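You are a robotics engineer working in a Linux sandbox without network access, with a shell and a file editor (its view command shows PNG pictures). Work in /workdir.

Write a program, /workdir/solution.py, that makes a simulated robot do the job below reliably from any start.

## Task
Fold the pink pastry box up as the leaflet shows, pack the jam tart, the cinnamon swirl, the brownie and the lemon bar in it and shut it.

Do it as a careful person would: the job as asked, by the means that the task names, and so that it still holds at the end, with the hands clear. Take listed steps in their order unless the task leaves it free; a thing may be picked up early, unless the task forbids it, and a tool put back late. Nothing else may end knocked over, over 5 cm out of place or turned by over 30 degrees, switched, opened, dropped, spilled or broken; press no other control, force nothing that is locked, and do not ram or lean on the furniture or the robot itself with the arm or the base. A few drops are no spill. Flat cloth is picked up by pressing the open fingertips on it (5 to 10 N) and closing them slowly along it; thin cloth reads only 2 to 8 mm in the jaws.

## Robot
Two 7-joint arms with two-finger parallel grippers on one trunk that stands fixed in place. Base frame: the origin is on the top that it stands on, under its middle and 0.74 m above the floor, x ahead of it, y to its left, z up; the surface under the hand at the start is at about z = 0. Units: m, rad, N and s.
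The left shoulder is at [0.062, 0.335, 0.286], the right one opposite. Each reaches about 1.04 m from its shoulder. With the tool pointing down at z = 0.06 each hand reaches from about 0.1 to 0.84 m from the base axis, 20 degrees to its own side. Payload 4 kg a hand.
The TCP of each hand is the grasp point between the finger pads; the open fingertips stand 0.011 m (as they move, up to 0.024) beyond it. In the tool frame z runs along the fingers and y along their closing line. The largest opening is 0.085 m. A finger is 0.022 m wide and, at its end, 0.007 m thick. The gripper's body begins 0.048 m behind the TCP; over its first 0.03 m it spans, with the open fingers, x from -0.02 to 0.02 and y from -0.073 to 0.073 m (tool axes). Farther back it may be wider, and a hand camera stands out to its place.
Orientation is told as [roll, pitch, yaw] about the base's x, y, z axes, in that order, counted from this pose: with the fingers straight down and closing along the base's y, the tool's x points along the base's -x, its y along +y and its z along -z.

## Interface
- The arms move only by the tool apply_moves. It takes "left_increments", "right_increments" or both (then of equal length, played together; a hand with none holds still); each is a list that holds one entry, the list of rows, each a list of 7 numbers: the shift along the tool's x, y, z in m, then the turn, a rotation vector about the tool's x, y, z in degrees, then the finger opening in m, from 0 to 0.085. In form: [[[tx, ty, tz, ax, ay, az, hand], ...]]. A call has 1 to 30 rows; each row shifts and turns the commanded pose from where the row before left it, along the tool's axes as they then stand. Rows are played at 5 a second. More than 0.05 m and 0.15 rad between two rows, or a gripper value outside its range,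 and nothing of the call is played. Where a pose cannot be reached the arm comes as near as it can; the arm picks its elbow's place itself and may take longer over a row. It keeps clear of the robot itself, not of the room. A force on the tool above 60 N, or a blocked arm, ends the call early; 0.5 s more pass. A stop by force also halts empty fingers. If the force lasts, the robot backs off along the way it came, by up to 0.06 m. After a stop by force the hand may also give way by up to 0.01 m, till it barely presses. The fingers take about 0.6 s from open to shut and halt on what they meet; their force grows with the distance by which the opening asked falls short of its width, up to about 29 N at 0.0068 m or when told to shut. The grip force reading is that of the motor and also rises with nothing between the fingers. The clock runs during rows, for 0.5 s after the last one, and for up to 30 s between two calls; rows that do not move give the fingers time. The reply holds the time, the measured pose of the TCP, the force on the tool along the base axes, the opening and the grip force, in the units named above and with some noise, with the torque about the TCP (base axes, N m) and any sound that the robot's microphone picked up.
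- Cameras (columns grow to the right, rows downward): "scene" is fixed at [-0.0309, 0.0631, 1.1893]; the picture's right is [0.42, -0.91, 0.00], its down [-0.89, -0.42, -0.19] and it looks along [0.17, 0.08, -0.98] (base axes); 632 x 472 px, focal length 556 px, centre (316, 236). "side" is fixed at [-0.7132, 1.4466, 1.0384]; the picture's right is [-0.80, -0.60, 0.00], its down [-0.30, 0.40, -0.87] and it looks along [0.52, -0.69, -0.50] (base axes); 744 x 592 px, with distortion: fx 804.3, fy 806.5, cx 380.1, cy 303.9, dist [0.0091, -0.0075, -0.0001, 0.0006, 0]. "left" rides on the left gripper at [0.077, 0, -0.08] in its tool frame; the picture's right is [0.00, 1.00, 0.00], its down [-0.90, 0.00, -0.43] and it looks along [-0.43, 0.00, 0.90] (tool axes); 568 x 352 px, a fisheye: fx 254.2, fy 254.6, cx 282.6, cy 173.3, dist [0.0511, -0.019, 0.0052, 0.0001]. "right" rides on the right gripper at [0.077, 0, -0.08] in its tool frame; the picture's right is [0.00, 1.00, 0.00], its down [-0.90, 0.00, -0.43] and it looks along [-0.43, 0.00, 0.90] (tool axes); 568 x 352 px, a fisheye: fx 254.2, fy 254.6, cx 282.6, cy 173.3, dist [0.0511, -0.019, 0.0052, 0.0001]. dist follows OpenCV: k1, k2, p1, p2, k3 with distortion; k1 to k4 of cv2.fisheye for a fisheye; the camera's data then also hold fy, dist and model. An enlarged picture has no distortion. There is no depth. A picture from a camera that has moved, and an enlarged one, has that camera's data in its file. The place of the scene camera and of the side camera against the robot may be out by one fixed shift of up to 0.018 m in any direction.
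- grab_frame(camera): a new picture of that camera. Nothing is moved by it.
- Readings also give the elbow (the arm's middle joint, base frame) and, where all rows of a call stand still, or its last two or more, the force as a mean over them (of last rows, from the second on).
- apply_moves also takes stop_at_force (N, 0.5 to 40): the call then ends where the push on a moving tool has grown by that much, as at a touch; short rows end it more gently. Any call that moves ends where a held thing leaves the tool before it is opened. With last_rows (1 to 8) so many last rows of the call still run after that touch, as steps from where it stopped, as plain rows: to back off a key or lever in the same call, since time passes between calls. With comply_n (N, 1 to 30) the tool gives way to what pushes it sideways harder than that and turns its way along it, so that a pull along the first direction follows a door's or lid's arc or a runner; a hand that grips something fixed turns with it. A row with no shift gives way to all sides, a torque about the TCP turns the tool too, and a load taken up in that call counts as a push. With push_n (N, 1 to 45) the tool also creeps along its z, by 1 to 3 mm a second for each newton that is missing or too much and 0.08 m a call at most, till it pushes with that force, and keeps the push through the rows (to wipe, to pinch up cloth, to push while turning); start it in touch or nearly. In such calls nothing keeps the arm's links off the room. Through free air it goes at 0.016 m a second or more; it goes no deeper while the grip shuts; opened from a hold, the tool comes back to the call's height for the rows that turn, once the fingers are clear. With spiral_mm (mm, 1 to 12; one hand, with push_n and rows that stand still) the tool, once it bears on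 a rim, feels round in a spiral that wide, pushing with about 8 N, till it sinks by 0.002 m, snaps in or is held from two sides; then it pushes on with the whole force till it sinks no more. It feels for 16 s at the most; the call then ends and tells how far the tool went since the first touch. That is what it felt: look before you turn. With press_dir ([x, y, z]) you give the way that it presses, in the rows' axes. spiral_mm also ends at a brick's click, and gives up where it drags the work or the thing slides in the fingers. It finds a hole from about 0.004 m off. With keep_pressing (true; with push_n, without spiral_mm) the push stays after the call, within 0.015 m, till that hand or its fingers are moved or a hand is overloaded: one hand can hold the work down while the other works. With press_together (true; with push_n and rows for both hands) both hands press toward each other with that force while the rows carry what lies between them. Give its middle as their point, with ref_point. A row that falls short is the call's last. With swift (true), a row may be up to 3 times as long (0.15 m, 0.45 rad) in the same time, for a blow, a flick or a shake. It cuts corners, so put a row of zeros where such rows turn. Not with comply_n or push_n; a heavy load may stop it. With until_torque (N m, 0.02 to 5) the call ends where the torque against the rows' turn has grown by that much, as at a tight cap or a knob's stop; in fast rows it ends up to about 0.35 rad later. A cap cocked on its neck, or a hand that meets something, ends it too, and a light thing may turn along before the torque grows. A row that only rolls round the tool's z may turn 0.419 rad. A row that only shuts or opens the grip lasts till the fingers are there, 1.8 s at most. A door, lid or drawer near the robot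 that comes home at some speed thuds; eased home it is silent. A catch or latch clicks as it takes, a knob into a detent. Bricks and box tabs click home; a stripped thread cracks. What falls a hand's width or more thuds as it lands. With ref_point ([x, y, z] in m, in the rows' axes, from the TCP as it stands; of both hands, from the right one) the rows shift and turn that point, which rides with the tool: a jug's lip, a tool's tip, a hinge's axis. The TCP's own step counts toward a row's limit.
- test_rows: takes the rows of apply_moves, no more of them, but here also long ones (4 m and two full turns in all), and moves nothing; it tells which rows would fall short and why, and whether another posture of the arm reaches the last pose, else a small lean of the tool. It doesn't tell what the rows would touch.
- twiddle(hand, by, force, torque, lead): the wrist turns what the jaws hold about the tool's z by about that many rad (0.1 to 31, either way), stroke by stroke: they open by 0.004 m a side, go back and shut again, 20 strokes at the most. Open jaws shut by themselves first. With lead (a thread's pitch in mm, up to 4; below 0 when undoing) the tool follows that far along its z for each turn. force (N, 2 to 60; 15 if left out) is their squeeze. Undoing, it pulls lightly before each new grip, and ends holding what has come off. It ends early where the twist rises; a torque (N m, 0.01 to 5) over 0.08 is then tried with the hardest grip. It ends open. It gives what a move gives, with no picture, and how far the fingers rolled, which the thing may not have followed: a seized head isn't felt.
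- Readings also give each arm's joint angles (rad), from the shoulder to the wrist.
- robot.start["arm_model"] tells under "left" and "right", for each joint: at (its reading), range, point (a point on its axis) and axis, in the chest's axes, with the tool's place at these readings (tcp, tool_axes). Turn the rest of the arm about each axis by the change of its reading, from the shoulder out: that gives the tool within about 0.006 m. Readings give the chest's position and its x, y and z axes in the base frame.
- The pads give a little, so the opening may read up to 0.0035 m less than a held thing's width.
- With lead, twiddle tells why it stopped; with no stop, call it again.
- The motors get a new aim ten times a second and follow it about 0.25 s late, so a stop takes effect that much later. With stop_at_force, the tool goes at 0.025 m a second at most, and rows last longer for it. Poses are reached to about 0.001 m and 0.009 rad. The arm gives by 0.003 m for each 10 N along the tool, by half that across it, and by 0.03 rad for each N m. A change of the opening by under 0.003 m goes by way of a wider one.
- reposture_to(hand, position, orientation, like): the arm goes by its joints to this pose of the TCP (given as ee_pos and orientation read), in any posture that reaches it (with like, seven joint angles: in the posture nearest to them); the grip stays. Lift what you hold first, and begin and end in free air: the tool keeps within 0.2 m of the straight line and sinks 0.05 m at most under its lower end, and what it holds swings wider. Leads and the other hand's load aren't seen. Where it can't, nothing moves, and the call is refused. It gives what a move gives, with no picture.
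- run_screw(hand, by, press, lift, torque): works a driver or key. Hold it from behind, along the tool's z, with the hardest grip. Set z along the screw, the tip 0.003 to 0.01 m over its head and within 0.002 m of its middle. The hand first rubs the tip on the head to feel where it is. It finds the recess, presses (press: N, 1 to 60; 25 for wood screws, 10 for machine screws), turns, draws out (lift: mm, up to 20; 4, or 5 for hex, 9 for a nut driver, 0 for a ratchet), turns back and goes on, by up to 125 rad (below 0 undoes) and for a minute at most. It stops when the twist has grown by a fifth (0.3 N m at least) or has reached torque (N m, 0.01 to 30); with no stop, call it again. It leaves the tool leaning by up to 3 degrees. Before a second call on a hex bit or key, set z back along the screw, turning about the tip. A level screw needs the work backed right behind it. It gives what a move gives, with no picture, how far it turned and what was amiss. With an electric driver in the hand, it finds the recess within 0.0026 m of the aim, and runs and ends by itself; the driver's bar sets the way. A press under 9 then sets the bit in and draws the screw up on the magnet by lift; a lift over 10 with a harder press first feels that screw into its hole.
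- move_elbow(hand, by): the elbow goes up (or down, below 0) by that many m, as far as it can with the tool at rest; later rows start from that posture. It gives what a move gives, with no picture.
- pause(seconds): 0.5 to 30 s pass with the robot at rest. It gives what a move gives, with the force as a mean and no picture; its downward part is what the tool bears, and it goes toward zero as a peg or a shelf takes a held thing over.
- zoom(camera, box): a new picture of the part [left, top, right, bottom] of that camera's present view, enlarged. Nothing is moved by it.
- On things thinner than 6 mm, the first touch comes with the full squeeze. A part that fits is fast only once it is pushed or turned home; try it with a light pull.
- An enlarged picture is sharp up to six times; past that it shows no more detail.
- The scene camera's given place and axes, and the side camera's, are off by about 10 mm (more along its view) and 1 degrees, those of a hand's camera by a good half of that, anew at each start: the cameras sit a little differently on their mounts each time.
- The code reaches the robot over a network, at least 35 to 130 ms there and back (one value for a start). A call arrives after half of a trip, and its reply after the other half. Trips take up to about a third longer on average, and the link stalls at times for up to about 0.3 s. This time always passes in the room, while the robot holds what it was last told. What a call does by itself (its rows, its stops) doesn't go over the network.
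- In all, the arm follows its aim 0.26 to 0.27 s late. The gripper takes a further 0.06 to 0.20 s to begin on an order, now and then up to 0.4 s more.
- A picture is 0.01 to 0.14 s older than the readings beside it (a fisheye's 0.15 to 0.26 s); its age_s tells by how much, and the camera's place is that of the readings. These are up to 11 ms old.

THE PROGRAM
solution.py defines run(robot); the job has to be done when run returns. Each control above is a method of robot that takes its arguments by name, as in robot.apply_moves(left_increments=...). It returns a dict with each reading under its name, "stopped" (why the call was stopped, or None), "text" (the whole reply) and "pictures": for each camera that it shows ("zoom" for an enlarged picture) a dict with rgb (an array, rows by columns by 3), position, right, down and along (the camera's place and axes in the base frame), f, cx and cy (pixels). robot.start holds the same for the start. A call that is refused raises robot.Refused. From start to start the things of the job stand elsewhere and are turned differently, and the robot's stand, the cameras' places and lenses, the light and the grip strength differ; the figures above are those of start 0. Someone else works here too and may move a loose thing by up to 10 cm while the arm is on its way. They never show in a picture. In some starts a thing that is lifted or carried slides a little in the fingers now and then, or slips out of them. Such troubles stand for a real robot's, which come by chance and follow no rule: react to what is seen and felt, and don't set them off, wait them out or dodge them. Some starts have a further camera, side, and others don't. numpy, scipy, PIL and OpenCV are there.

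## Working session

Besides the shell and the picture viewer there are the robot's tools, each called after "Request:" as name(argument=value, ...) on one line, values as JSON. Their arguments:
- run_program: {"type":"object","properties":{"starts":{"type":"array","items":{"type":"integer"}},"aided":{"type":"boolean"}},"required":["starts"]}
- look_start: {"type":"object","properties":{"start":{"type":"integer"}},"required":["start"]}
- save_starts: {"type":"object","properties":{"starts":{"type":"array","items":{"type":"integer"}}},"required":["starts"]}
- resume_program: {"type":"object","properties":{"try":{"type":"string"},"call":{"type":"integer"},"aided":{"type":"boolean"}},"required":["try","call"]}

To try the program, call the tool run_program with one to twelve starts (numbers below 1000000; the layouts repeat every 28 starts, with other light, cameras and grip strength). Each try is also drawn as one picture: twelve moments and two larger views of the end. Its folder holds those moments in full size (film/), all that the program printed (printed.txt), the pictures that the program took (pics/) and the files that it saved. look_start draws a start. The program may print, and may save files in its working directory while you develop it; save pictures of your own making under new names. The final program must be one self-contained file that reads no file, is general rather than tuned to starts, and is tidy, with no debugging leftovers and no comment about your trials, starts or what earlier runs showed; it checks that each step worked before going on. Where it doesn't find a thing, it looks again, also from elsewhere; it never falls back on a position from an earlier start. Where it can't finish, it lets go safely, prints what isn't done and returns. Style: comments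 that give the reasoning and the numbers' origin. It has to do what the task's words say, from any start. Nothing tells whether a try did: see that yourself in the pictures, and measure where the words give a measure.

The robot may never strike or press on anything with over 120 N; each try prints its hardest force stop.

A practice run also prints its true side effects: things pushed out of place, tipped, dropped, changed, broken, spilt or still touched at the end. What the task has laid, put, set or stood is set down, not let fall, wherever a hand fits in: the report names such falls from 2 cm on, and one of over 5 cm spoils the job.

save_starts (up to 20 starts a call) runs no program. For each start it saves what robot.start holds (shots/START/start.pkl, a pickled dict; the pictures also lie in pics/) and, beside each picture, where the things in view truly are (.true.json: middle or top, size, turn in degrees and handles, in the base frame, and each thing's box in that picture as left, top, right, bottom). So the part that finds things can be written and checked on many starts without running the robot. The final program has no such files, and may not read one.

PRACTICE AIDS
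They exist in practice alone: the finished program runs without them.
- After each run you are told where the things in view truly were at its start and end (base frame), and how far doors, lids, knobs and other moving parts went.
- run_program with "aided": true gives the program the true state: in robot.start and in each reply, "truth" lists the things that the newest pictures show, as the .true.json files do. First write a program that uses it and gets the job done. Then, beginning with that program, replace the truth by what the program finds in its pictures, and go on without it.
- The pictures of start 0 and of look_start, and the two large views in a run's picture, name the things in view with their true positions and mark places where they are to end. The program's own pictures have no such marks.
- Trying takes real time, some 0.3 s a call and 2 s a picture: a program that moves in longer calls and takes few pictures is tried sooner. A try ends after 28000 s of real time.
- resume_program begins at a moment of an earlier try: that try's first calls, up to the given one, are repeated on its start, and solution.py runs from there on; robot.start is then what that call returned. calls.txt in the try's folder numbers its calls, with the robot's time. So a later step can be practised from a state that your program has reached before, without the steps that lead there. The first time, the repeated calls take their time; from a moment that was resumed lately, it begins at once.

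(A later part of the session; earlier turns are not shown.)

Request:
run_program(starts=[6], aided=true)

```text
start 6: the program ran to its end; ended at 1 s after 12 calls; force stops 0; side effects: none; picture: runs/003_start6/film.png
truly, at the start (base frame, m): pink pastry box middle [0.214, -0.008, 0.001], turned -92.0 degrees; jam tart middle [0.354, -0.253, 0.018], turned 130.0 degrees; pink pastry box inside top [0.215, -0.008, 0.002], turned -92.0 degrees; cinnamon swirl middle [0.297, -0.191, 0.019], turned 170.0 degrees; brownie middle [0.28, -0.311, 0.018], turned 138.0 degrees; lemon bar middle [0.225, -0.249, 0.018], turned 50.0 degrees; pink pastry box lid middle [0.399, -0.016, 0.001], turned to 0.0 degrees (shut 90.0, open 0.0); pink pastry box right lid wing middle [0.398, -0.114, 0.001], turned to -0.0 degrees (shut 90.0, open 0.0); pink pastry box back wall middle [0.308, -0.012, 0.001], turned to 0.0 degrees (shut 90.0, open 0.0); pink pastry box right back ear middle [0.303, -0.12, 0.001], turned to -0.0 degrees (shut 90.0, open 0.0); pink pastry box lid flap middle [0.485, -0.02, 0.001], turned to 0.0 degrees (shut 90.0, open 0.0); pink pastry box left lid wing middle [0.406, 0.082, 0.001], turned to 0.0 degrees (shut 90.0, open 0.0); pink pastry box left back ear middle [0.312, 0.095, 0.001], turned to 0.0 degrees (shut 90.0, open 0.0); pink pastry box right side middle [0.21, -0.116, 0.001], turned to -0.1 degrees (shut 90.0, open 0.0); serving slate middle [0.29, -0.251, 0.005], turned 130.0 degrees; pink pastry box left side middle [0.219, 0.1, 0.001], turned to -0.0 degrees (shut 90.0, open 0.0)
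truly, at the end (base frame, m): pink pastry box middle [0.214, -0.008, 0.001], turned -92.0 degrees; jam tart middle [0.354, -0.253, 0.018], turned 130.0 degrees; pink pastry box inside top [0.215, -0.008, 0.002], turned -92.0 degrees; cinnamon swirl middle [0.297, -0.191, 0.019], turned 170.0 degrees; brownie middle [0.28, -0.311, 0.018], turned 138.0 degrees; lemon bar middle [0.225, -0.249, 0.018], turned 50.0 degrees; pink pastry box lid middle [0.399, -0.016, 0.001], turned to 0.0 degrees (shut 90.0, open 0.0); pink pastry box right lid wing middle [0.398, -0.114, 0.001], turned to -0.0 degrees (shut 90.0, open 0.0); pink pastry box back wall middle [0.308, -0.012, 0.001], turned to 0.0 degrees (shut 90.0, open 0.0); pink pastry box right back ear middle [0.303, -0.12, 0.001], turned to -0.0 degrees (shut 90.0, open 0.0); pink pastry box lid flap middle [0.485, -0.02, 0.001], turned to 0.0 degrees (shut 90.0, open 0.0); pink pastry box left lid wing middle [0.406, 0.082, 0.001], turned to 0.0 degrees (shut 90.0, open 0.0); pink pastry box left back ear middle [0.312, 0.095, 0.001], turned to 0.0 degrees (shut 90.0, open 0.0); pink pastry box right side middle [0.21, -0.116, 0.001], turned to -0.1 degrees (shut 90.0, open 0.0); serving slate middle [0.29, -0.251, 0.005], turned 130.0 degrees; pink pastry box left side middle [0.219, 0.1, 0.001], turned to -0.0 degrees (shut 90.0, open 0.0)
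truly, parts that move: pink pastry box lid turns from 90 (shut) to 0 (open) degrees: 0 at the start, 0 to 0 on the way, 0 at the end; pink pastry box right lid wing turns from 90 (shut) to 0 (open) degrees: -0 at the start, -0 to -0 on the way, -0 at the end; pink pastry box back wall turns from 90 (shut) to 0 (open) degrees: 0 at the start, 0 to 0 on the way, 0 at the end; pink pastry box right back ear turns from 90 (shut) to 0 (open) degrees: -0 at the start, -0 to -0 on the way, -0 at the end; pink pastry box lid flap turns from 90 (shut) to 0 (open) degrees: 0 at the start, 0 to 0 on the way, 0 at the end; pink pastry box left lid wing turns from 90 (shut) to 0 (open) degrees: 0 at the start, 0 to 0 on the way, 0 at the end; pink pastry box left back ear turns from 90 (shut) to 0 (open) degrees: 0 at the start, 0 to 0 on the way, 0 at the end; pink pastry box right side turns from 90 (shut) to 0 (open) degrees: -0.1 at the start, -0.1 to -0.1 on the way, -0.1 at the end
, "size": [0.136, 0.101], "yaw": -92.0}, {"name": "cinnamon swirl", "centre": [0.297, -0.191, 0.019], "size": [0.05, 0.05, 0.018], "yaw": 170.0, "tilt": 0, "foot_top_z": [0.009, 0.028]}, {"name": "brownie", "centre": [0.28, -0.311, 0.018], "size": [0.05, 0.04, 0.018], "yaw": 138.0, "tilt": 0, "foot_top_z": [0.008, 0.027]}, {"name": "lemon bar", "centre": [0.225, -0.249, 0.018], "size": [0.054, 0.034, 0.018], "yaw": 50.0, "tilt": 0, "foot_top_z": [0.009, 0.027]}, {"name": "pink pastry box lid", "centre": [0.399, -0.016, 0.001], "moves": "turns", "axis": [-0.04, -1.0, 0.0], "pivot": [0.335, -0.013, 0.001], "now": 0.0, "shut_open": [90.0, 0.0]}, {"name": "pink pastry box right lid wing", "centre": [0.398, -0.114, 0.001], "handles": [[0.411, -0.133, 0.001]], "moves": "turns", "axis": [-1.0, 0.04, 0.0],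 "pivot": [0.396, -0.094, 0.001], "now": -0.0, "shut_open": [90.0, 0.0]}, {"name": "pink pastry box back wall", "centre": [0.308, -0.012, 0.001], "moves": "turns", "axis": [-0.04, -1.0, 0.0], "pivot": [0.281, -0.011, 0.001], "now": 0.0, "shut_open": [90.0, 0.0]}, {"name": "pink pastry box right back ear", "centre": [0.303, -0.12, 0.001], "handles": [[0.325, -0.117, 0.001]], "moves": "turns", "axis": [-0.04, -1.0, 0.0], "pivot": [0.274, -0.119, 0.001], "now": -0.0, "shut_open": [90.0, 0.0]}, {"name": "pink pastry box lid flap", "centre": [0.485, -0.02, 0.001], "handles": [[0.501, -0.021, 0.001]], "moves": "turns", "axis": [-0.04, -1.0, 0.0], "pivot": [0.462, -0.019, 0.001], "now": 0.0, "shut_open": [90.0, 0.0]}, {"name": "pink pastry box left lid wing", "centre": [0.406, 0.082, 0.001], "handles": [[0.421, 0.1, 0.001]], "moves": "turns", "axis": [1.0, -0.04, 0.0], "pivot": [0.403, 0.061, 0.001], "now": 0.0, "shut_open": [90.0, 0.0]}, {"name": "pink pastry box left back ear", "centre": [0.312, 0.095, 0.001], "handles": [[0.334, 0.084, 0.001]], "moves": "turns", "axis": [-0.04, -1.0, 0.0], "pivot": [0.284, 0.097, 0.001], "now": 0.0, "shut_open": [90.0, 0.0]}, {"name": "pink pastry box right side", "centre": [0.21, -0.116, 0.001], "moves": "turns", "axis": [-1.0, 0.04, 0.0], "pivot": [0.211, -0.089, 0.001], "now": -0.1, "shut_open": [90.0, 0.0]}, {"name": "serving slate", "centre": [0.29, -0.251, 0.005], "size": [0.17, 0.19, 0.008], "yaw": 130.0, "tilt": 0, "foot_top_z": [0.0, 0.01]}, {"name": "pink pastry box left side", "centre": [0.219, 0.1, 0.001], "moves": "turns", "axis": [1.0, -0.04, 0.0], "pivot": [0.218, 0.073, 0.001], "now": -0.0, "shut_open": [90.0, 0.0]}]
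```

```bash
cd /workdir; ls -R runs/003_start6; head -c 2500 runs/003_start6/printed.txt; cat runs/003_start6/calls.txt; python3 - <<'E'
from PIL import Image
import glob
fs=sorted(glob.glob('/workdir/runs/003_start6/pics/*zoom*.png'))
W=Image.new('RGB',(480*4,480*3))
for i,f in enumerate(fs[1:]):
    im=Image.open(f);print(im.size)
    W.paste(im.resize((480,480)),((i%4)*480,(i//4)*480))
W.save('/tmp/z.png')
E
```

```text
runs/003_start6:
calls.txt
film
film.png
pics
printed.txt
solution.py

runs/003_start6/film:
00_0s.png
01_0s.png
02_0s.png
03_0s.png
04_0s.png
05_0s.png
06_1s.png
07_1s.png
08_1s.png
09_1s.png
10_1s.png
11_1s.png

runs/003_start6/pics:
000_left.json
000_left.png
000_right.json
000_right.png
000_scene.json
000_scene.png
000_side.json
000_side.png
001_zoom.json
001_zoom.png
002_zoom.json
002_zoom.png
003_zoom.json
003_zoom.png
004_zoom.json
004_zoom.png
005_zoom.json
005_zoom.png
006_zoom.json
006_zoom.png
007_zoom.json
007_zoom.png
008_zoom.json
008_zoom.png
009_zoom.json
009_zoom.png
010_zoom.json
010_zoom.png
011_zoom.json
011_zoom.png
012_zoom.json
012_zoom.png
[
{
"name": "pink pastry box",
"centre": [
0.214,
-0.008,
0.001
],
"size": [
0.162,
0.134,
0.002
],
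"yaw": -92.0,
"tilt": 0,
"foot_top_z": [
0.0,
0.002
]
},
{
"name": "jam tart",
"centre": [
0.354,
-0
['stopped', 'text', 'clock', 'left_ee_pos', 'left_orientation', 'left_force', 'left_ft_torque', 'left_gripper_width', 'left_gripper_force', 'left_joint angles', 'left_elbow', 'right_ee_pos', 'right_orientation', 'right_force', 'right_ft_torque', 'right_gripper_width', 'right_gripper_force', 'right_joint angles', 'right_elbow', 'chest position', 'chest axes', 'truth', 'pictures', 'arm_model']
['Refused', 'start']
1.93 times; it has an f, cx and cy of its own (472, 632, 3)
5.90 times; it has an f, cx and cy of its own (472, 632, 3)
5.90 times; it has an f, cx and cy of its own (472, 632, 3)
5.90 times; it has an f, cx and cy of its own (472, 632, 3)
5.90 times; it has an f, cx and cy of its own (472, 632, 3)
5.90 times; it has an f, cx and cy of its own (472, 632, 3)
5.90 times; it has an f, cx and cy of its own (472, 632, 3)
5.90 times; it has an f, cx and cy of its own (472, 632, 3)
5.90 times; it has an f, cx and cy of its own (472, 632, 3)
5.90 times; it has an f, cx and cy of its own (472, 632, 3)
5.90 times; it has an f, cx and cy of its own (472, 632, 3)
5.90 times; it has an f, cx and cy of its own (472, 632, 3)
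[{"name": "pink pastry box", "centre": [0.214, -0.008, 0.001], "size": [0.162, 0.134, 0.002], "yaw": -92.0, "tilt": 0, "foot_top_z": [0.0, 0.002]}, {"name": "jam tart", "centre": [0.354, -0.253, 0.018], "size": [0.051, 0.051, 0.018], "yaw": 130.0, "tilt": 0, "foot_top_z": [0.009, 0.027]}, {"name": "pink pastry box inside", "top": [0.215, -0.008, 0.002], "size": [0.136, 0.101], "yaw": -92.0}, {"name": "cinnamon swirl", "centre": [0.297, -0.191, 0.019], "size": [0.05, 0.05, 0.018], "yaw": 170.0, "tilt": 0, "foot_top_z": [0.009, 0.028]}, {"name": "brownie", "centre": [0.28, -0.311, 0.018], "size": [0.05, 0.04, 0.018], "yaw": 138.0, "tilt": 0, "foot_top_z": [0.008, 0.027]}, {"name": "lemon bar", "centre": [0.225, -0.249, 0.018], "size": [0.054, 0.034, 0.018], "yaw": 50.0, "tilt": 0, "foot_top_z": [0.009, 0.027]}, {"name": "pink pastry box lid", "centre": [0.399, -0.016, 0.001], "moves": "turns", "axis": [-0.04, -1.0, 0.0], "pivot": [0.335, -0.013, 0.001], "now": 0.0, "shut_open": [90.0, 0.0]}, {"name": "pink pastry box right lid wing", "centre": [0.398, -0.114, 0.001], "handles": [[0.411, -0.133, 0.001]], "moves": "turns", "axis": [-1.0, 0.04, 0.0],1 0.1 s zoom
2 0.2 s zoom
3 0.3 s zoom
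4 0.4 s zoom
5 0.4 s zoom
6 0.5 s zoom
7 0.6 s zoom
8 0.7 s zoom
9 0.8 s zoom
10 0.8 s zoom
11 0.9 s zoom
12 1.0 s zoom
(632, 472)
(632, 472)
(632, 472)
(632, 472)
(632, 472)
(632, 472)
(632, 472)
(632, 472)
(632, 472)
(632, 472)
(632, 472)
```

View /tmp/z.png

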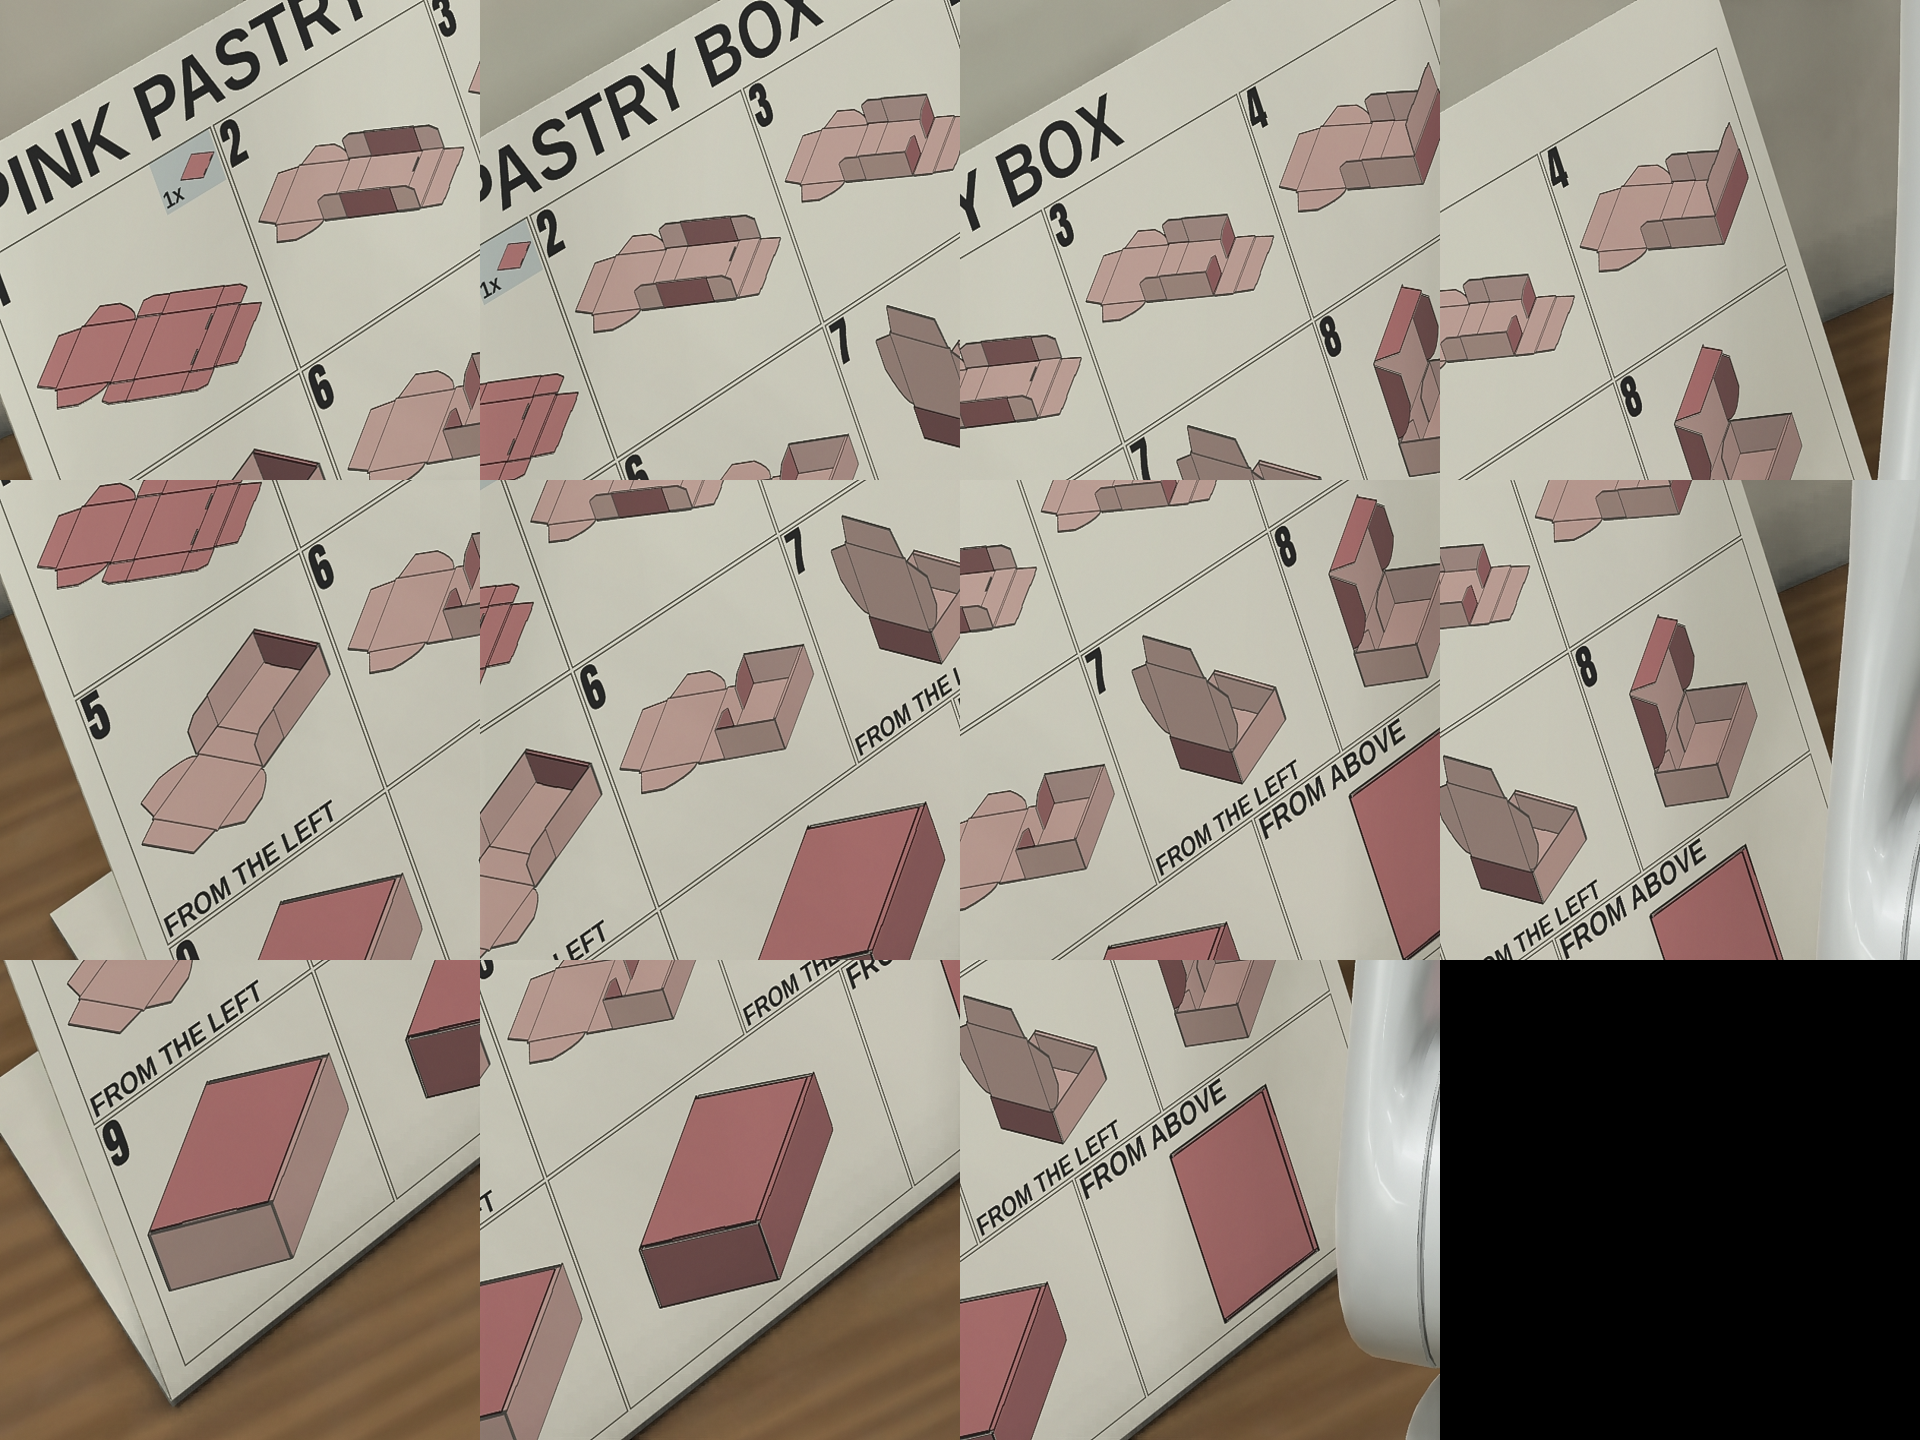

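View /tmp/m0.png

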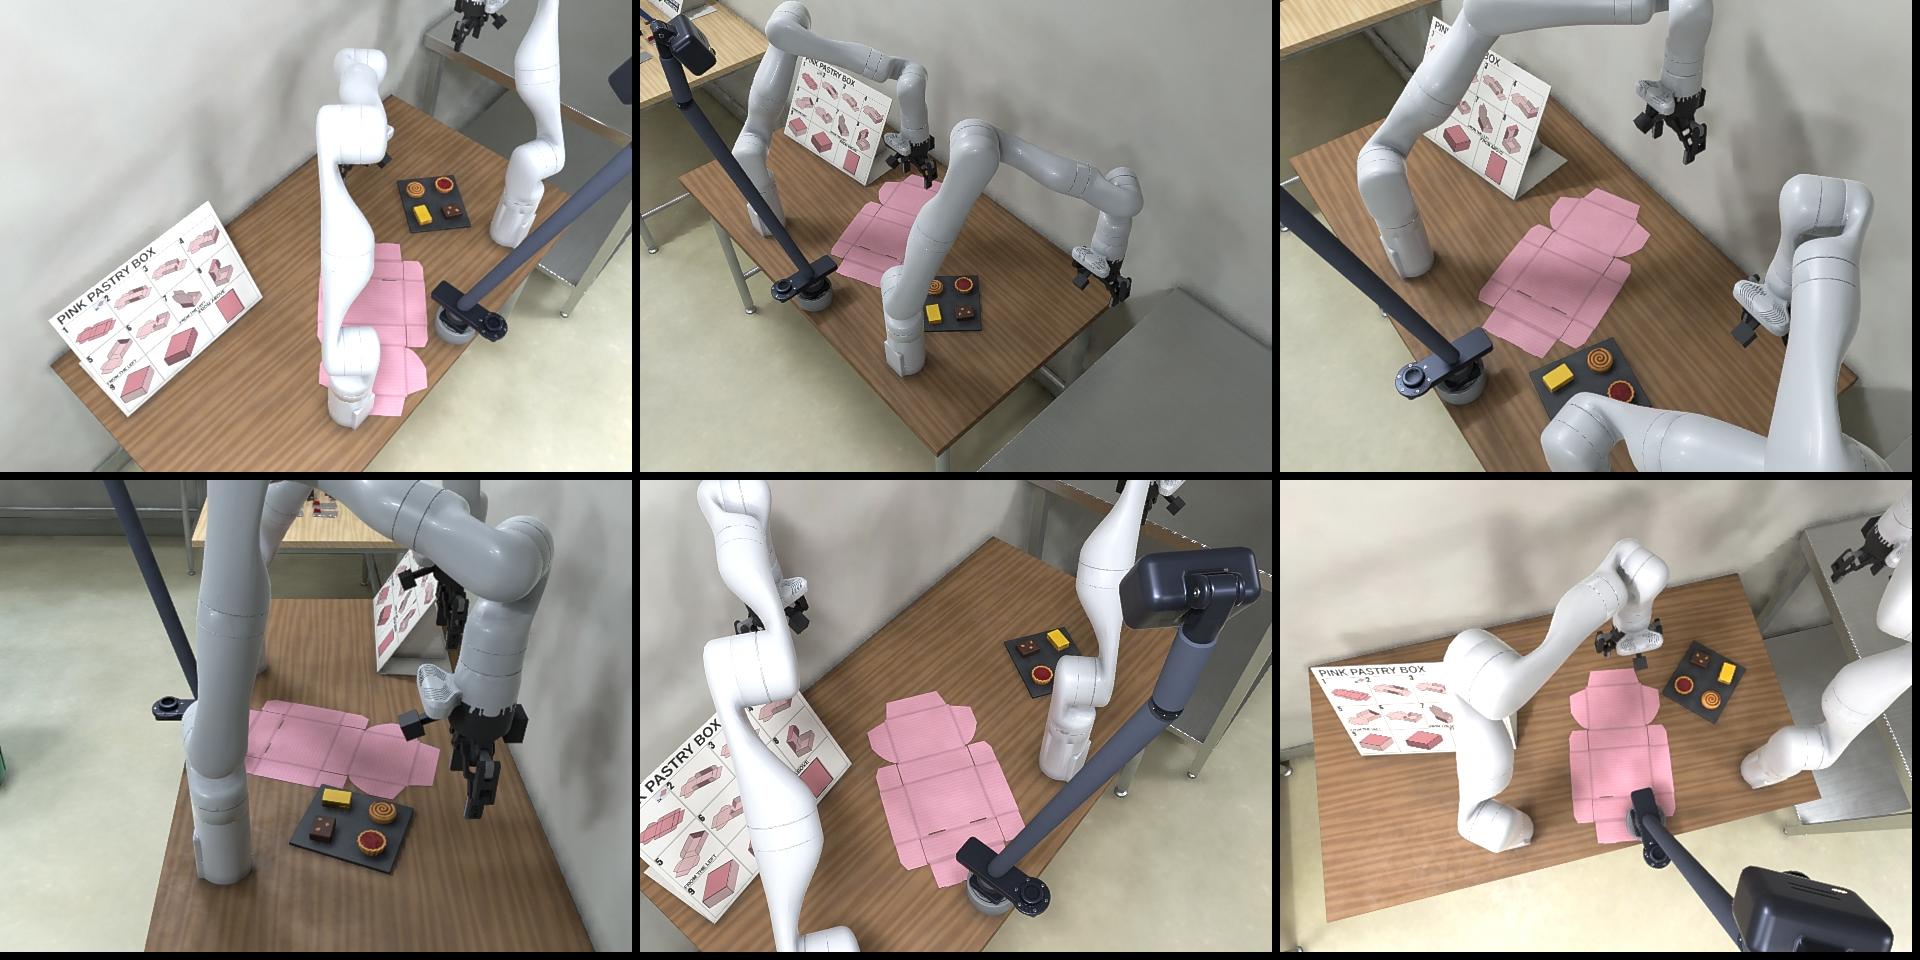

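View /tmp/m1.png

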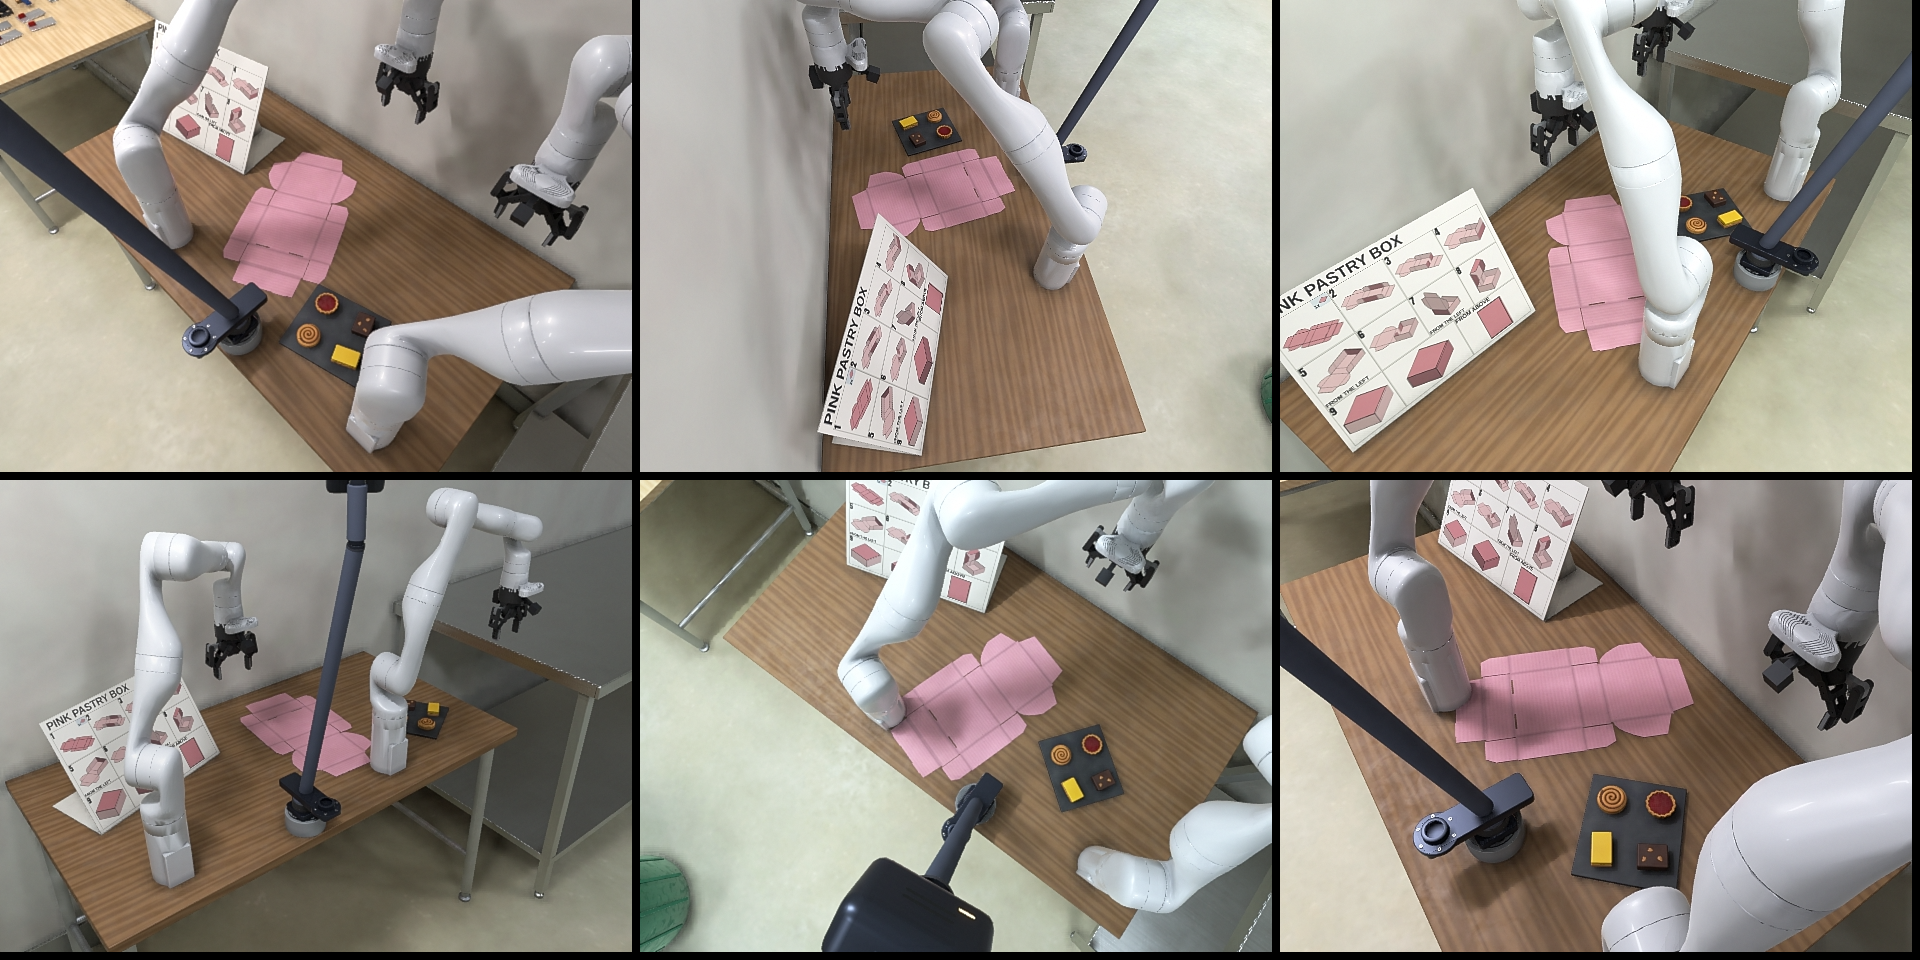

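View /tmp/m2.png

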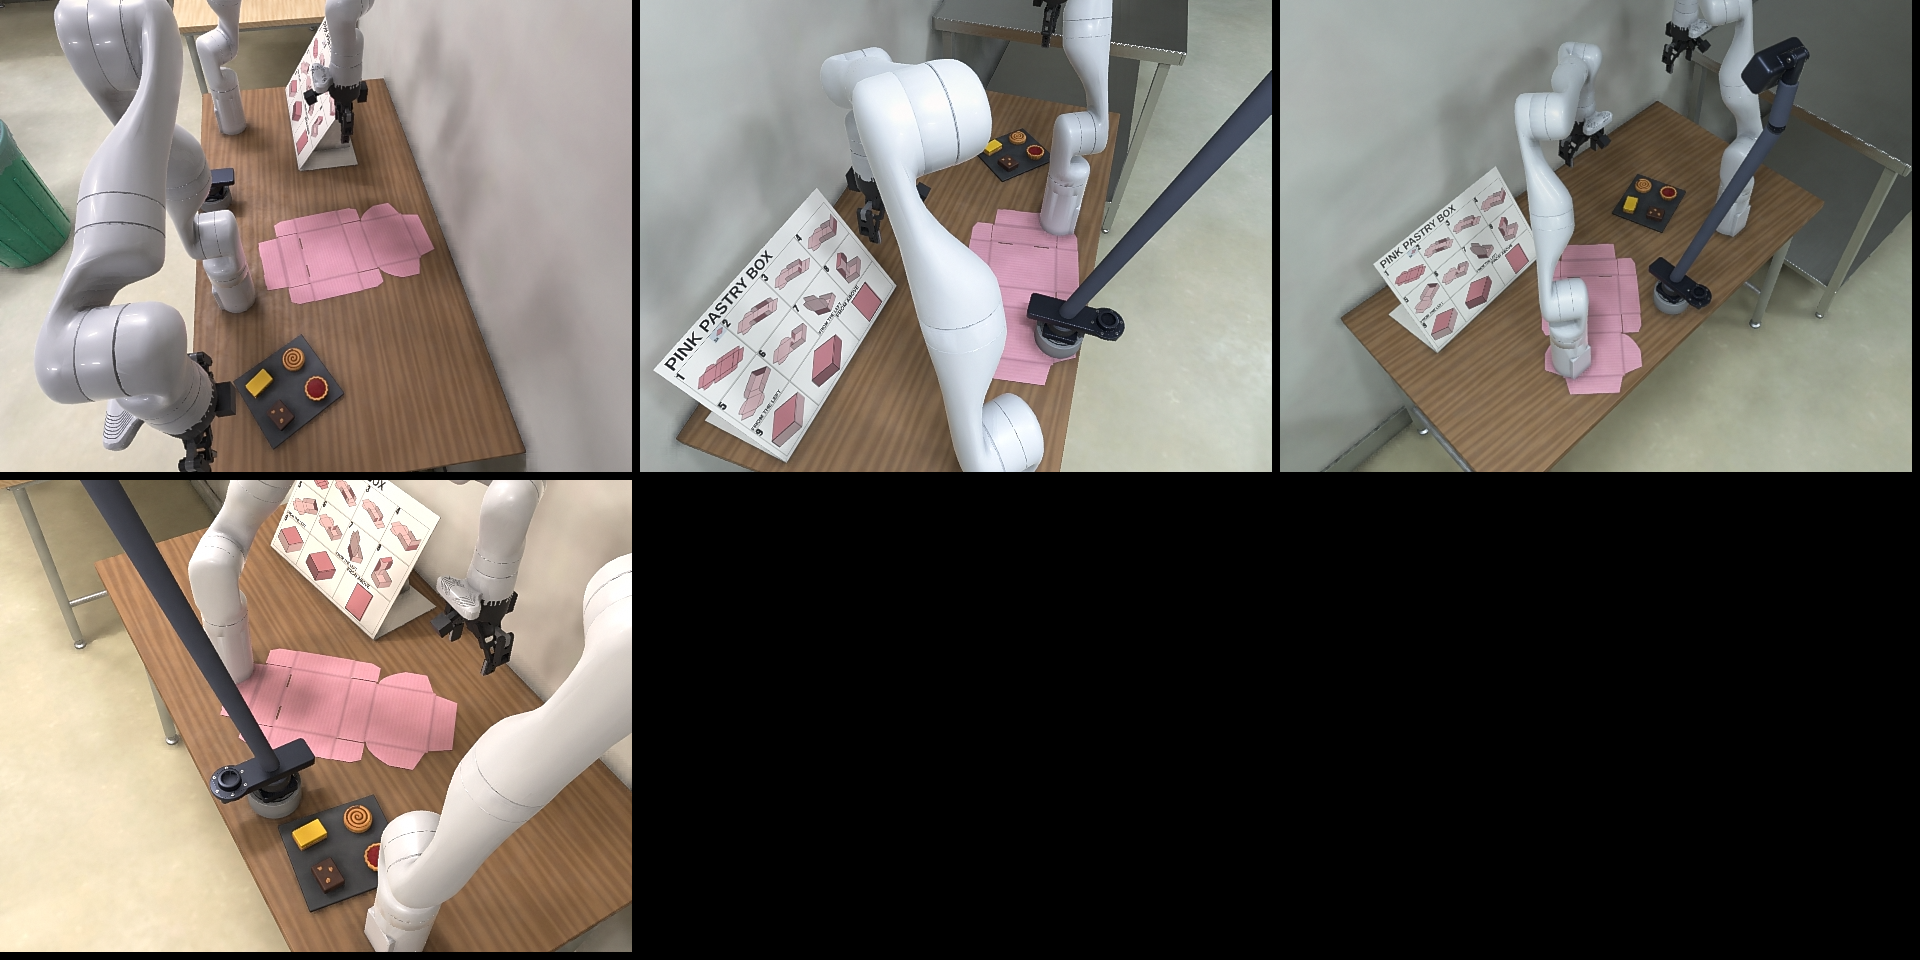

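```bash
cd /workdir; cat > /tmp/a.py <<'E'
import json,glob,pickle,numpy as np
from collections import defaultdict
acc=defaultdict(list)
for s in range(28):
    seen={}
    for f in sorted(glob.glob(f'shots/{s}/pics/*.true.json')):
        for t in json.load(open(f))['things']:
            seen[t['name']]=t
    st=pickle.load(open(f'shots/{s}/start.pkl','rb'))
    b=seen['pink pastry box']
    def g(n):
        return (seen[n]['centre'][:2],seen[n]['yaw']) if n in seen else None
    print(s,'box',g('pink pastry box'),'slate',g('serving slate'),'leaf',g('pastry box leaflet'),'L',st['left_ee_pos'],'R',st['right_ee_pos'],list(st['pictures']), set(seen)-{n for n in seen if 'pink' in n}-{'jam tart','cinnamon swirl','brownie','lemon bar','serving slate','pastry box leaflet'})
    a=np.radians(b['yaw']);R=np.array([[np.cos(a),np.sin(a)],[-np.sin(a),np.cos(a)]])
    for n,t in seen.items():
        if 'pivot' in t:
            acc[n].append(np.r_[R@(np.array(t['pivot'][:2])-b['centre'][:2]),R@(np.array(t['centre'][:2])-b['centre'][:2]),R@np.array(t['axis'][:2])])
for n,v in acc.items(): print(n,len(v),np.round(np.mean(v,0),4))
for s in (0,1,2,3):
    st=pickle.load(open(f'shots/{s}/start.pkl','rb'))
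    print(st['arm_model']['left']['point'][:2],st['arm_model']['right']['point'][:2],st['chest position'],st['chest axes'])
    print({k:v for k,v in st['pictures']['left'].items() if k!='rgb'})
E
python3 /tmp/a.py
```

```text
0 box ([0.113, 0.145], -83.0) slate ([0.259, -0.195], -94.0) leaf None L [0.5414, 0.0471, 0.3039] R [0.4193, -0.412, 0.2905] ['scene', 'right', 'left', 'side'] set()
1 box ([0.118, -0.16], 34.0) slate ([0.216, -0.604], 172.0) leaf ([0.506, 0.181], -87.0) L [0.3743, -0.0386, 0.2498] R [0.0617, -0.6766, 0.3418] ['scene', 'right', 'left', 'side'] set()
2 box ([0.302, -0.317], -97.0) slate ([0.214, -0.646], -85.0) leaf ([0.472, 0.173], -88.0) L [0.3745, -0.0351, 0.2385] R [0.0644, -0.8019, 0.2685] ['scene', 'right', 'left', 'side'] set()
3 box ([0.12, 0.17], -2.0) slate ([0.318, -0.234], -134.0) leaf None L [0.3756, -0.0213, 0.2375] R [0.4974, -0.4943, 0.2733] ['scene', 'right', 'left', 'side'] set()
4 box ([0.197, 0.054], -91.0) slate ([0.275, -0.254], -68.0) leaf None L [0.3723, -0.0551, 0.2647] R [0.4398, -0.5782, 0.3047] ['scene', 'right', 'left', 'side'] set()
5 box ([0.15, 0.088], -96.0) slate ([0.271, -0.34], -82.0) leaf None L [0.5434, -0.0035, 0.322] R [0.4529, -0.5522, 0.3207] ['scene', 'right', 'left', 'side'] set()
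6 box ([0.214, -0.008], -92.0) slate ([0.29, -0.251], 130.0) leaf None L [0.3732, -0.0499, 0.258] R [0.453, -0.601, 0.2515] ['scene', 'right', 'left', 'side'] set()
7 box ([0.222, 0.17], -122.0) slate ([0.323, -0.217], -105.0) leaf None L [0.4484, 0.1022, 0.2705] R [0.4585, -0.3614, 0.3008] ['scene', 'right', 'left', 'side'] set()
8 box ([0.385, 0.121], -154.0) slate None leaf None L [0.4558, 0.0599, 0.2496] R [0.4696, -0.2739, 0.3069] ['scene', 'right', 'left', 'side'] set()
9 box ([0.163, 0.117], -107.0) slate ([0.178, -0.104], 82.0) leaf None L [0.4506, 0.0909, 0.2903] R [0.4754, -0.263, 0.2724] ['scene', 'right', 'left', 'side'] set()
10 box ([0.136, 0.159], -127.0) slate ([0.13, -0.163], 88.0) leaf None L [0.3749, 0.0311, 0.2781] R [0.4013, -0.3665, 0.2915] ['scene', 'right', 'left', 'side'] set()
11 box ([0.246, 0.163], 44.0) slate ([0.28, -0.211], 24.0) leaf None L [0.4516, 0.0868, 0.3043] R [0.4585, -0.3821, 0.3098] ['scene', 'right', 'left', 'side'] set()
12 box ([0.195, 0.081], 40.0) slate ([0.269, -0.279], 50.0) leaf None L [0.3739, -0.0406, 0.2491] R [0.4496, -0.6267, 0.267] ['scene', 'right', 'left', 'side'] set()
13 box ([0.289, 0.04], -66.0) slate None leaf None L [0.3761, -0.0092, 0.2313] R [0.406, -0.6197, 0.261] ['scene', 'right', 'left', 'side'] set()
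14 box ([0.289, 0.087], -66.0) slate ([0.194, -0.168], 79.0) leaf None L [0.5428, 0.0277, 0.3182] R [0.3776, -0.3905, 0.3163] ['scene', 'right', 'left', 'side'] set()
15 box ([0.195, 0.016], -108.0) slate ([0.289, -0.244], 68.0) leaf None L [0.4533, -0.0772, 0.3244] R [0.4023, -0.481, 0.3169] ['scene', 'right', 'left', 'side'] set()
16 box ([0.19, -0.099], -123.0) slate ([0.244, -0.562], -123.0) leaf ([0.484, 0.184], -83.0) L [0.5429, -0.0273, 0.3196] R [0.2083, -0.7817, 0.2893] ['scene', 'right', 'left', 'side'] set()
17 box ([0.14, 0.027], -99.0) slate ([0.334, -0.264], -135.0) leaf None L [0.3745, -0.0359, 0.2627] R [0.3928, -0.5526, 0.3418] ['scene', 'right', 'left', 'side'] set()
18 box ([0.267, 0.128], -64.0) slate ([0.148, -0.151], -167.0) leaf None L [0.5429, 0.0235, 0.2855] R [0.4308, -0.3317, 0.2843] ['scene', 'right', 'left', 'side'] set()
19 box ([0.284, 0.004], -78.0) slate ([0.337, -0.242], -75.0) leaf None L [0.5429, -0.022, 0.2922] R [0.4886, -0.5725, 0.2584] ['scene', 'right', 'left', 'side'] set()
20 box ([0.266, 0.205], -134.0) slate None leaf None L [0.4304, 0.1613, 0.2702] R [0.4191, -0.1891, 0.3241] ['scene', 'right', 'left', 'side'] set()
21 box ([0.393, -0.261], 87.0) slate ([0.179, -0.568], -149.0) leaf ([0.425, 0.236], -73.0) L [0.3734, -0.0465, 0.2601] R [0.0641, -0.8006, 0.266] ['scene', 'right', 'left', 'side'] set()
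22 box ([0.167, 0.165], -108.0) slate None leaf None L [0.5402, 0.0603, 0.3105] R [0.4891, -0.4408, 0.3163] ['scene', 'right', 'left', 'side'] set()
23 box ([0.216, 0.207], -114.0) slate ([0.196, -0.122], 136.0) leaf None L [0.4281, 0.1683, 0.3424] R [0.4216, -0.1837, 0.2693] ['scene', 'right', 'left', 'side'] set()
24 box ([0.306, -0.23], -84.0) slate ([0.167, -0.574], 118.0) leaf ([0.359, 0.295], -89.0) L [0.3761, -0.006, 0.2449] R [0.0615, -0.6758, 0.3233] ['scene', 'right', 'left', 'side'] set()
25 box ([0.116, -0.166], 10.0) slate ([0.234, -0.561], -42.0) leaf ([0.498, 0.184], -96.0) L [0.3762, -0.0087, 0.2409] R [0.2052, -0.7812, 0.2651] ['scene', 'right', 'left', 'side'] set()
26 box ([0.168, 0.15], 47.0) slate ([0.283, -0.225], 18.0) leaf ([0.44, 0.361], -83.0) L [0.3754, -0.0263, 0.2798] R [0.4375, -0.5051, 0.2994] ['scene', 'right', 'left', 'side'] set()
27 box ([0.17, 0.166], -131.0) slate ([0.057, -0.16], 82.0) leaf None L [0.3749, -0.0331, 0.2334] R [0.4004, -0.5946, 0.3078] ['scene', 'right', 'left', 'side'] set()
pink pastry box lid flap 20 [-1.000e-04  2.481e-01  1.000e-04  2.710e-01  9.995e-01  1.300e-03]
pink pastry box right lid wing 21 [ 7.760e-02  1.850e-01  9.820e-02  1.881e-01  9.000e-04 -9.997e-01]
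pink pastry box lid 23 [-0.000e+00  1.211e-01  1.000e-04  1.847e-01  9.994e-01  1.100e-03]
pink pastry box right back ear 24 [1.085e-01 6.450e-02 1.078e-01 9.350e-02 1.000e+00 9.000e-04]
pink pastry box right side 22 [ 8.1000e-02 -0.0000e+00  1.0810e-01 -1.0000e-04  1.3000e-03 -1.0007e+00]
pink pastry box right front ear 11 [ 1.086e-01 -6.470e-02  1.078e-01 -9.400e-02 -1.001e+00 -7.000e-04]
pink pastry box front wall 11 [-2.0000e-04 -6.7100e-02 -0.0000e+00 -9.4300e-02 -1.0001e+00  5.0000e-04]
pink pastry box wall top 8 [-0.0000e+00 -1.2120e-01  0.0000e+00 -1.2370e-01 -1.0004e+00 -2.0000e-04]
pink pastry box inner wall 5 [ 1.0000e-04 -1.2600e-01 -1.0000e-04 -1.5260e-01 -1.0013e+00 -6.0000e-04]
pink pastry box back wall 26 [0.000e+00 6.700e-02 0.000e+00 9.420e-02 9.997e-01 8.000e-04]
pink pastry box left side 18 [-8.1000e-02 -0.0000e+00 -1.0810e-01 -1.0000e-04 -1.6000e-03  1.0001e+00]
pink pastry box left back ear 19 [-0.1085  0.0647 -0.1078  0.0933  0.9993  0.0023]
pink pastry box left front ear 7 [-0.1083 -0.0649 -0.1074 -0.0942 -1.0002 -0.0032]
pink pastry box left lid wing 19 [-0.0776  0.1851 -0.0983  0.188  -0.0018  0.9992]
[[0.06, 0.33, -0.1283], [0.0619, 0.335, 0.0]] [[0.06, -0.33, -0.1283], [0.064, -0.3336, 0.0]] [0.0, 0.0002, 0.2858] [[1.0, -0.0004, 0.0], [0.0004, 1.0, 0.0], [0.0, 0.0, 1.0]]
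{'position': array([0.4648, 0.0465, 0.3834]), 'right': array([-1.3e-03,  1.0e+00,  3.0e-04]), 'down': array([0.9026, 0.0011, 0.4306]), 'along': array([ 4.306e-01,  8.000e-04, -9.025e-01]), 'f': 254.2, 'cx': 282.6, 'cy': 173.3, 'fy': 254.6, 'dist': array([ 0.0511, -0.019 ,  0.0052,  0.0001]), 'model': 'fisheye', 'age_s': 0.18}
[[0.06, 0.33, -0.1283], [0.0633, 0.3342, 0.0]] [[0.06, -0.33, -0.1283], [0.0547, -0.3308, 0.0]] [0.0002, 0.0001, 0.2858] [[1.0, -0.0004, 0.0], [0.0004, 1.0, 0.0], [0.0, 0.0, 1.0]]
{'position': array([ 0.2982, -0.0394,  0.3291]), 'right': array([3.0e-04, 1.0e+00, 1.1e-03]), 'down': array([ 9.024e-01, -7.000e-04,  4.309e-01]), 'along': array([ 4.309e-01,  9.000e-04, -9.024e-01]), 'f': 254.2, 'cx': 282.6, 'cy': 173.3, 'fy': 254.6, 'dist': array([ 0.0511, -0.019 ,  0.0052,  0.0001]), 'model': 'fisheye', 'age_s': 0.193}
[[0.06, 0.33, -0.1283], [0.0638, 0.3338, 0.0]] [[0.06, -0.33, -0.1283], [0.0547, -0.3309, 0.0]] [0.0001, 0.0, 0.2857] [[1.0, -0.0004, 0.0], [0.0004, 1.0, 0.0], [0.0, 0.0, 1.0]]
{'position': array([ 0.2982, -0.0345,  0.3181]), 'right': array([ 9.0e-04,  1.0e+00, -1.2e-03]), 'down': array([ 9.024e-01, -2.000e-04,  4.308e-01]), 'along': array([ 0.4308, -0.0014, -0.9024]), 'f': 254.2, 'cx': 282.6, 'cy': 173.3, 'fy': 254.6, 'dist': array([ 0.0511, -0.019 ,  0.0052,  0.0001]), 'model': 'fisheye', 'age_s': 0.197}
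[[0.06, 0.33, -0.1283], [0.0638, 0.3338, 0.0]] [[0.06, -0.33, -0.1283], [0.0608, -0.3353, 0.0]] [-0.0001, -0.0001, 0.2857] [[1.0, -0.0004, 0.0], [0.0004, 1.0, 0.0], [0.0, 0.0, 1.0]]
{'position': array([ 0.2996, -0.0213,  0.3171]), 'right': array([9.e-04, 1.e+00, 8.e-04]), 'down': array([ 0.903 , -0.0012,  0.4298]), 'along': array([ 4.298e-01,  4.000e-04, -9.030e-01]), 'f': 254.2, 'cx': 282.6, 'cy': 173.3, 'fy': 254.6, 'dist': array([ 0.0511, -0.019 ,  0.0052,  0.0001]), 'model': 'fisheye', 'age_s': 0.22}
```

```bash
mkdir -p /workdir/dev; cd /workdir; cat > dev/vis.py <<'E'
import numpy as np, cv2, json, pickle, glob
def project(c,P):
    d=np.asarray(P,float)-np.asarray(c['position'])
    x=d@np.asarray(c['right']);y=d@np.asarray(c['down']);z=d@np.asarray(c['along'])
    k=c.get('dist')
    if c.get('model')=='fisheye':
        r=np.hypot(x,y)+1e-12;t=np.arctan2(r,z);t2=t*t
        s=t*(1+t2*(k[0]+t2*(k[1]+t2*(k[2]+t2*k[3]))))/r
        a,b=x*s,y*s; ok=t<1.1
    else:
        zz=np.maximum(z,1e-6);a,b=x/zz,y/zz;ok=z>0.01
        if k is not None:
            r2=a*a+b*b;g=1+r2*(k[0]+r2*(k[1]+r2*k[4]));ok&=r2<1.2
            a,b=a*g+2*k[2]*a*b+k[3]*(r2+2*a*a),b*g+k[2]*(r2+2*b*b)+2*k[3]*a*b
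    return np.stack([c['cx']+c['f']*a,c['cy']+c.get('fy',c['f'])*b],-1),ok
def topdown(c,x0=-0.2,x1=0.8,y0=-0.9,y1=0.8,res=0.003,z=0.001):
    X,Y=np.meshgrid(np.arange(x1,x0,-res),np.arange(y1,y0,-res),indexing='ij')
    uv,ok=project(c,np.stack([X,Y,np.full_like(X,z)],-1))
    im=cv2.remap(c['rgb'],uv[...,0].astype('f4')-.5,uv[...,1].astype('f4')-.5,cv2.INTER_LINEAR)
    im[~ok]=0
    return im
def load(png):
    c=json.load(open(png[:-4]+'.json'));c['rgb']=cv2.imread(png)[...,::-1].copy();return c
E
python3 - <<'E'
import sys;sys.path.insert(0,'/workdir/dev')
from vis import *
T=[]
for s in range(28):
    st=pickle.load(open(f'/workdir/shots/{s}/start.pkl','rb'))
    im=topdown(st['pictures']['scene'],res=0.0036)
    for x in np.arange(0,0.8,0.2): cv2.line(im,(0,int((0.8-x)/0.0036)),(480,int((0.8-x)/0.0036)),(0,255,0),1)
    for y in np.arange(-0.6,0.8,0.3): cv2.line(im,(int((0.8-y)/0.0036),0),(int((0.8-y)/0.0036),300),(0,255,0),1)
    cv2.putText(im,str(s),(5,25),0,0.8,(255,255,0),2);T.append(im)
W=np.vstack([np.hstack(T[i*4:i*4+4]) for i in range(7)])
cv2.imwrite('/tmp/td.png',W[...,::-1]);print(W.shape)
E
```

```text
(1946, 1892, 3)
```

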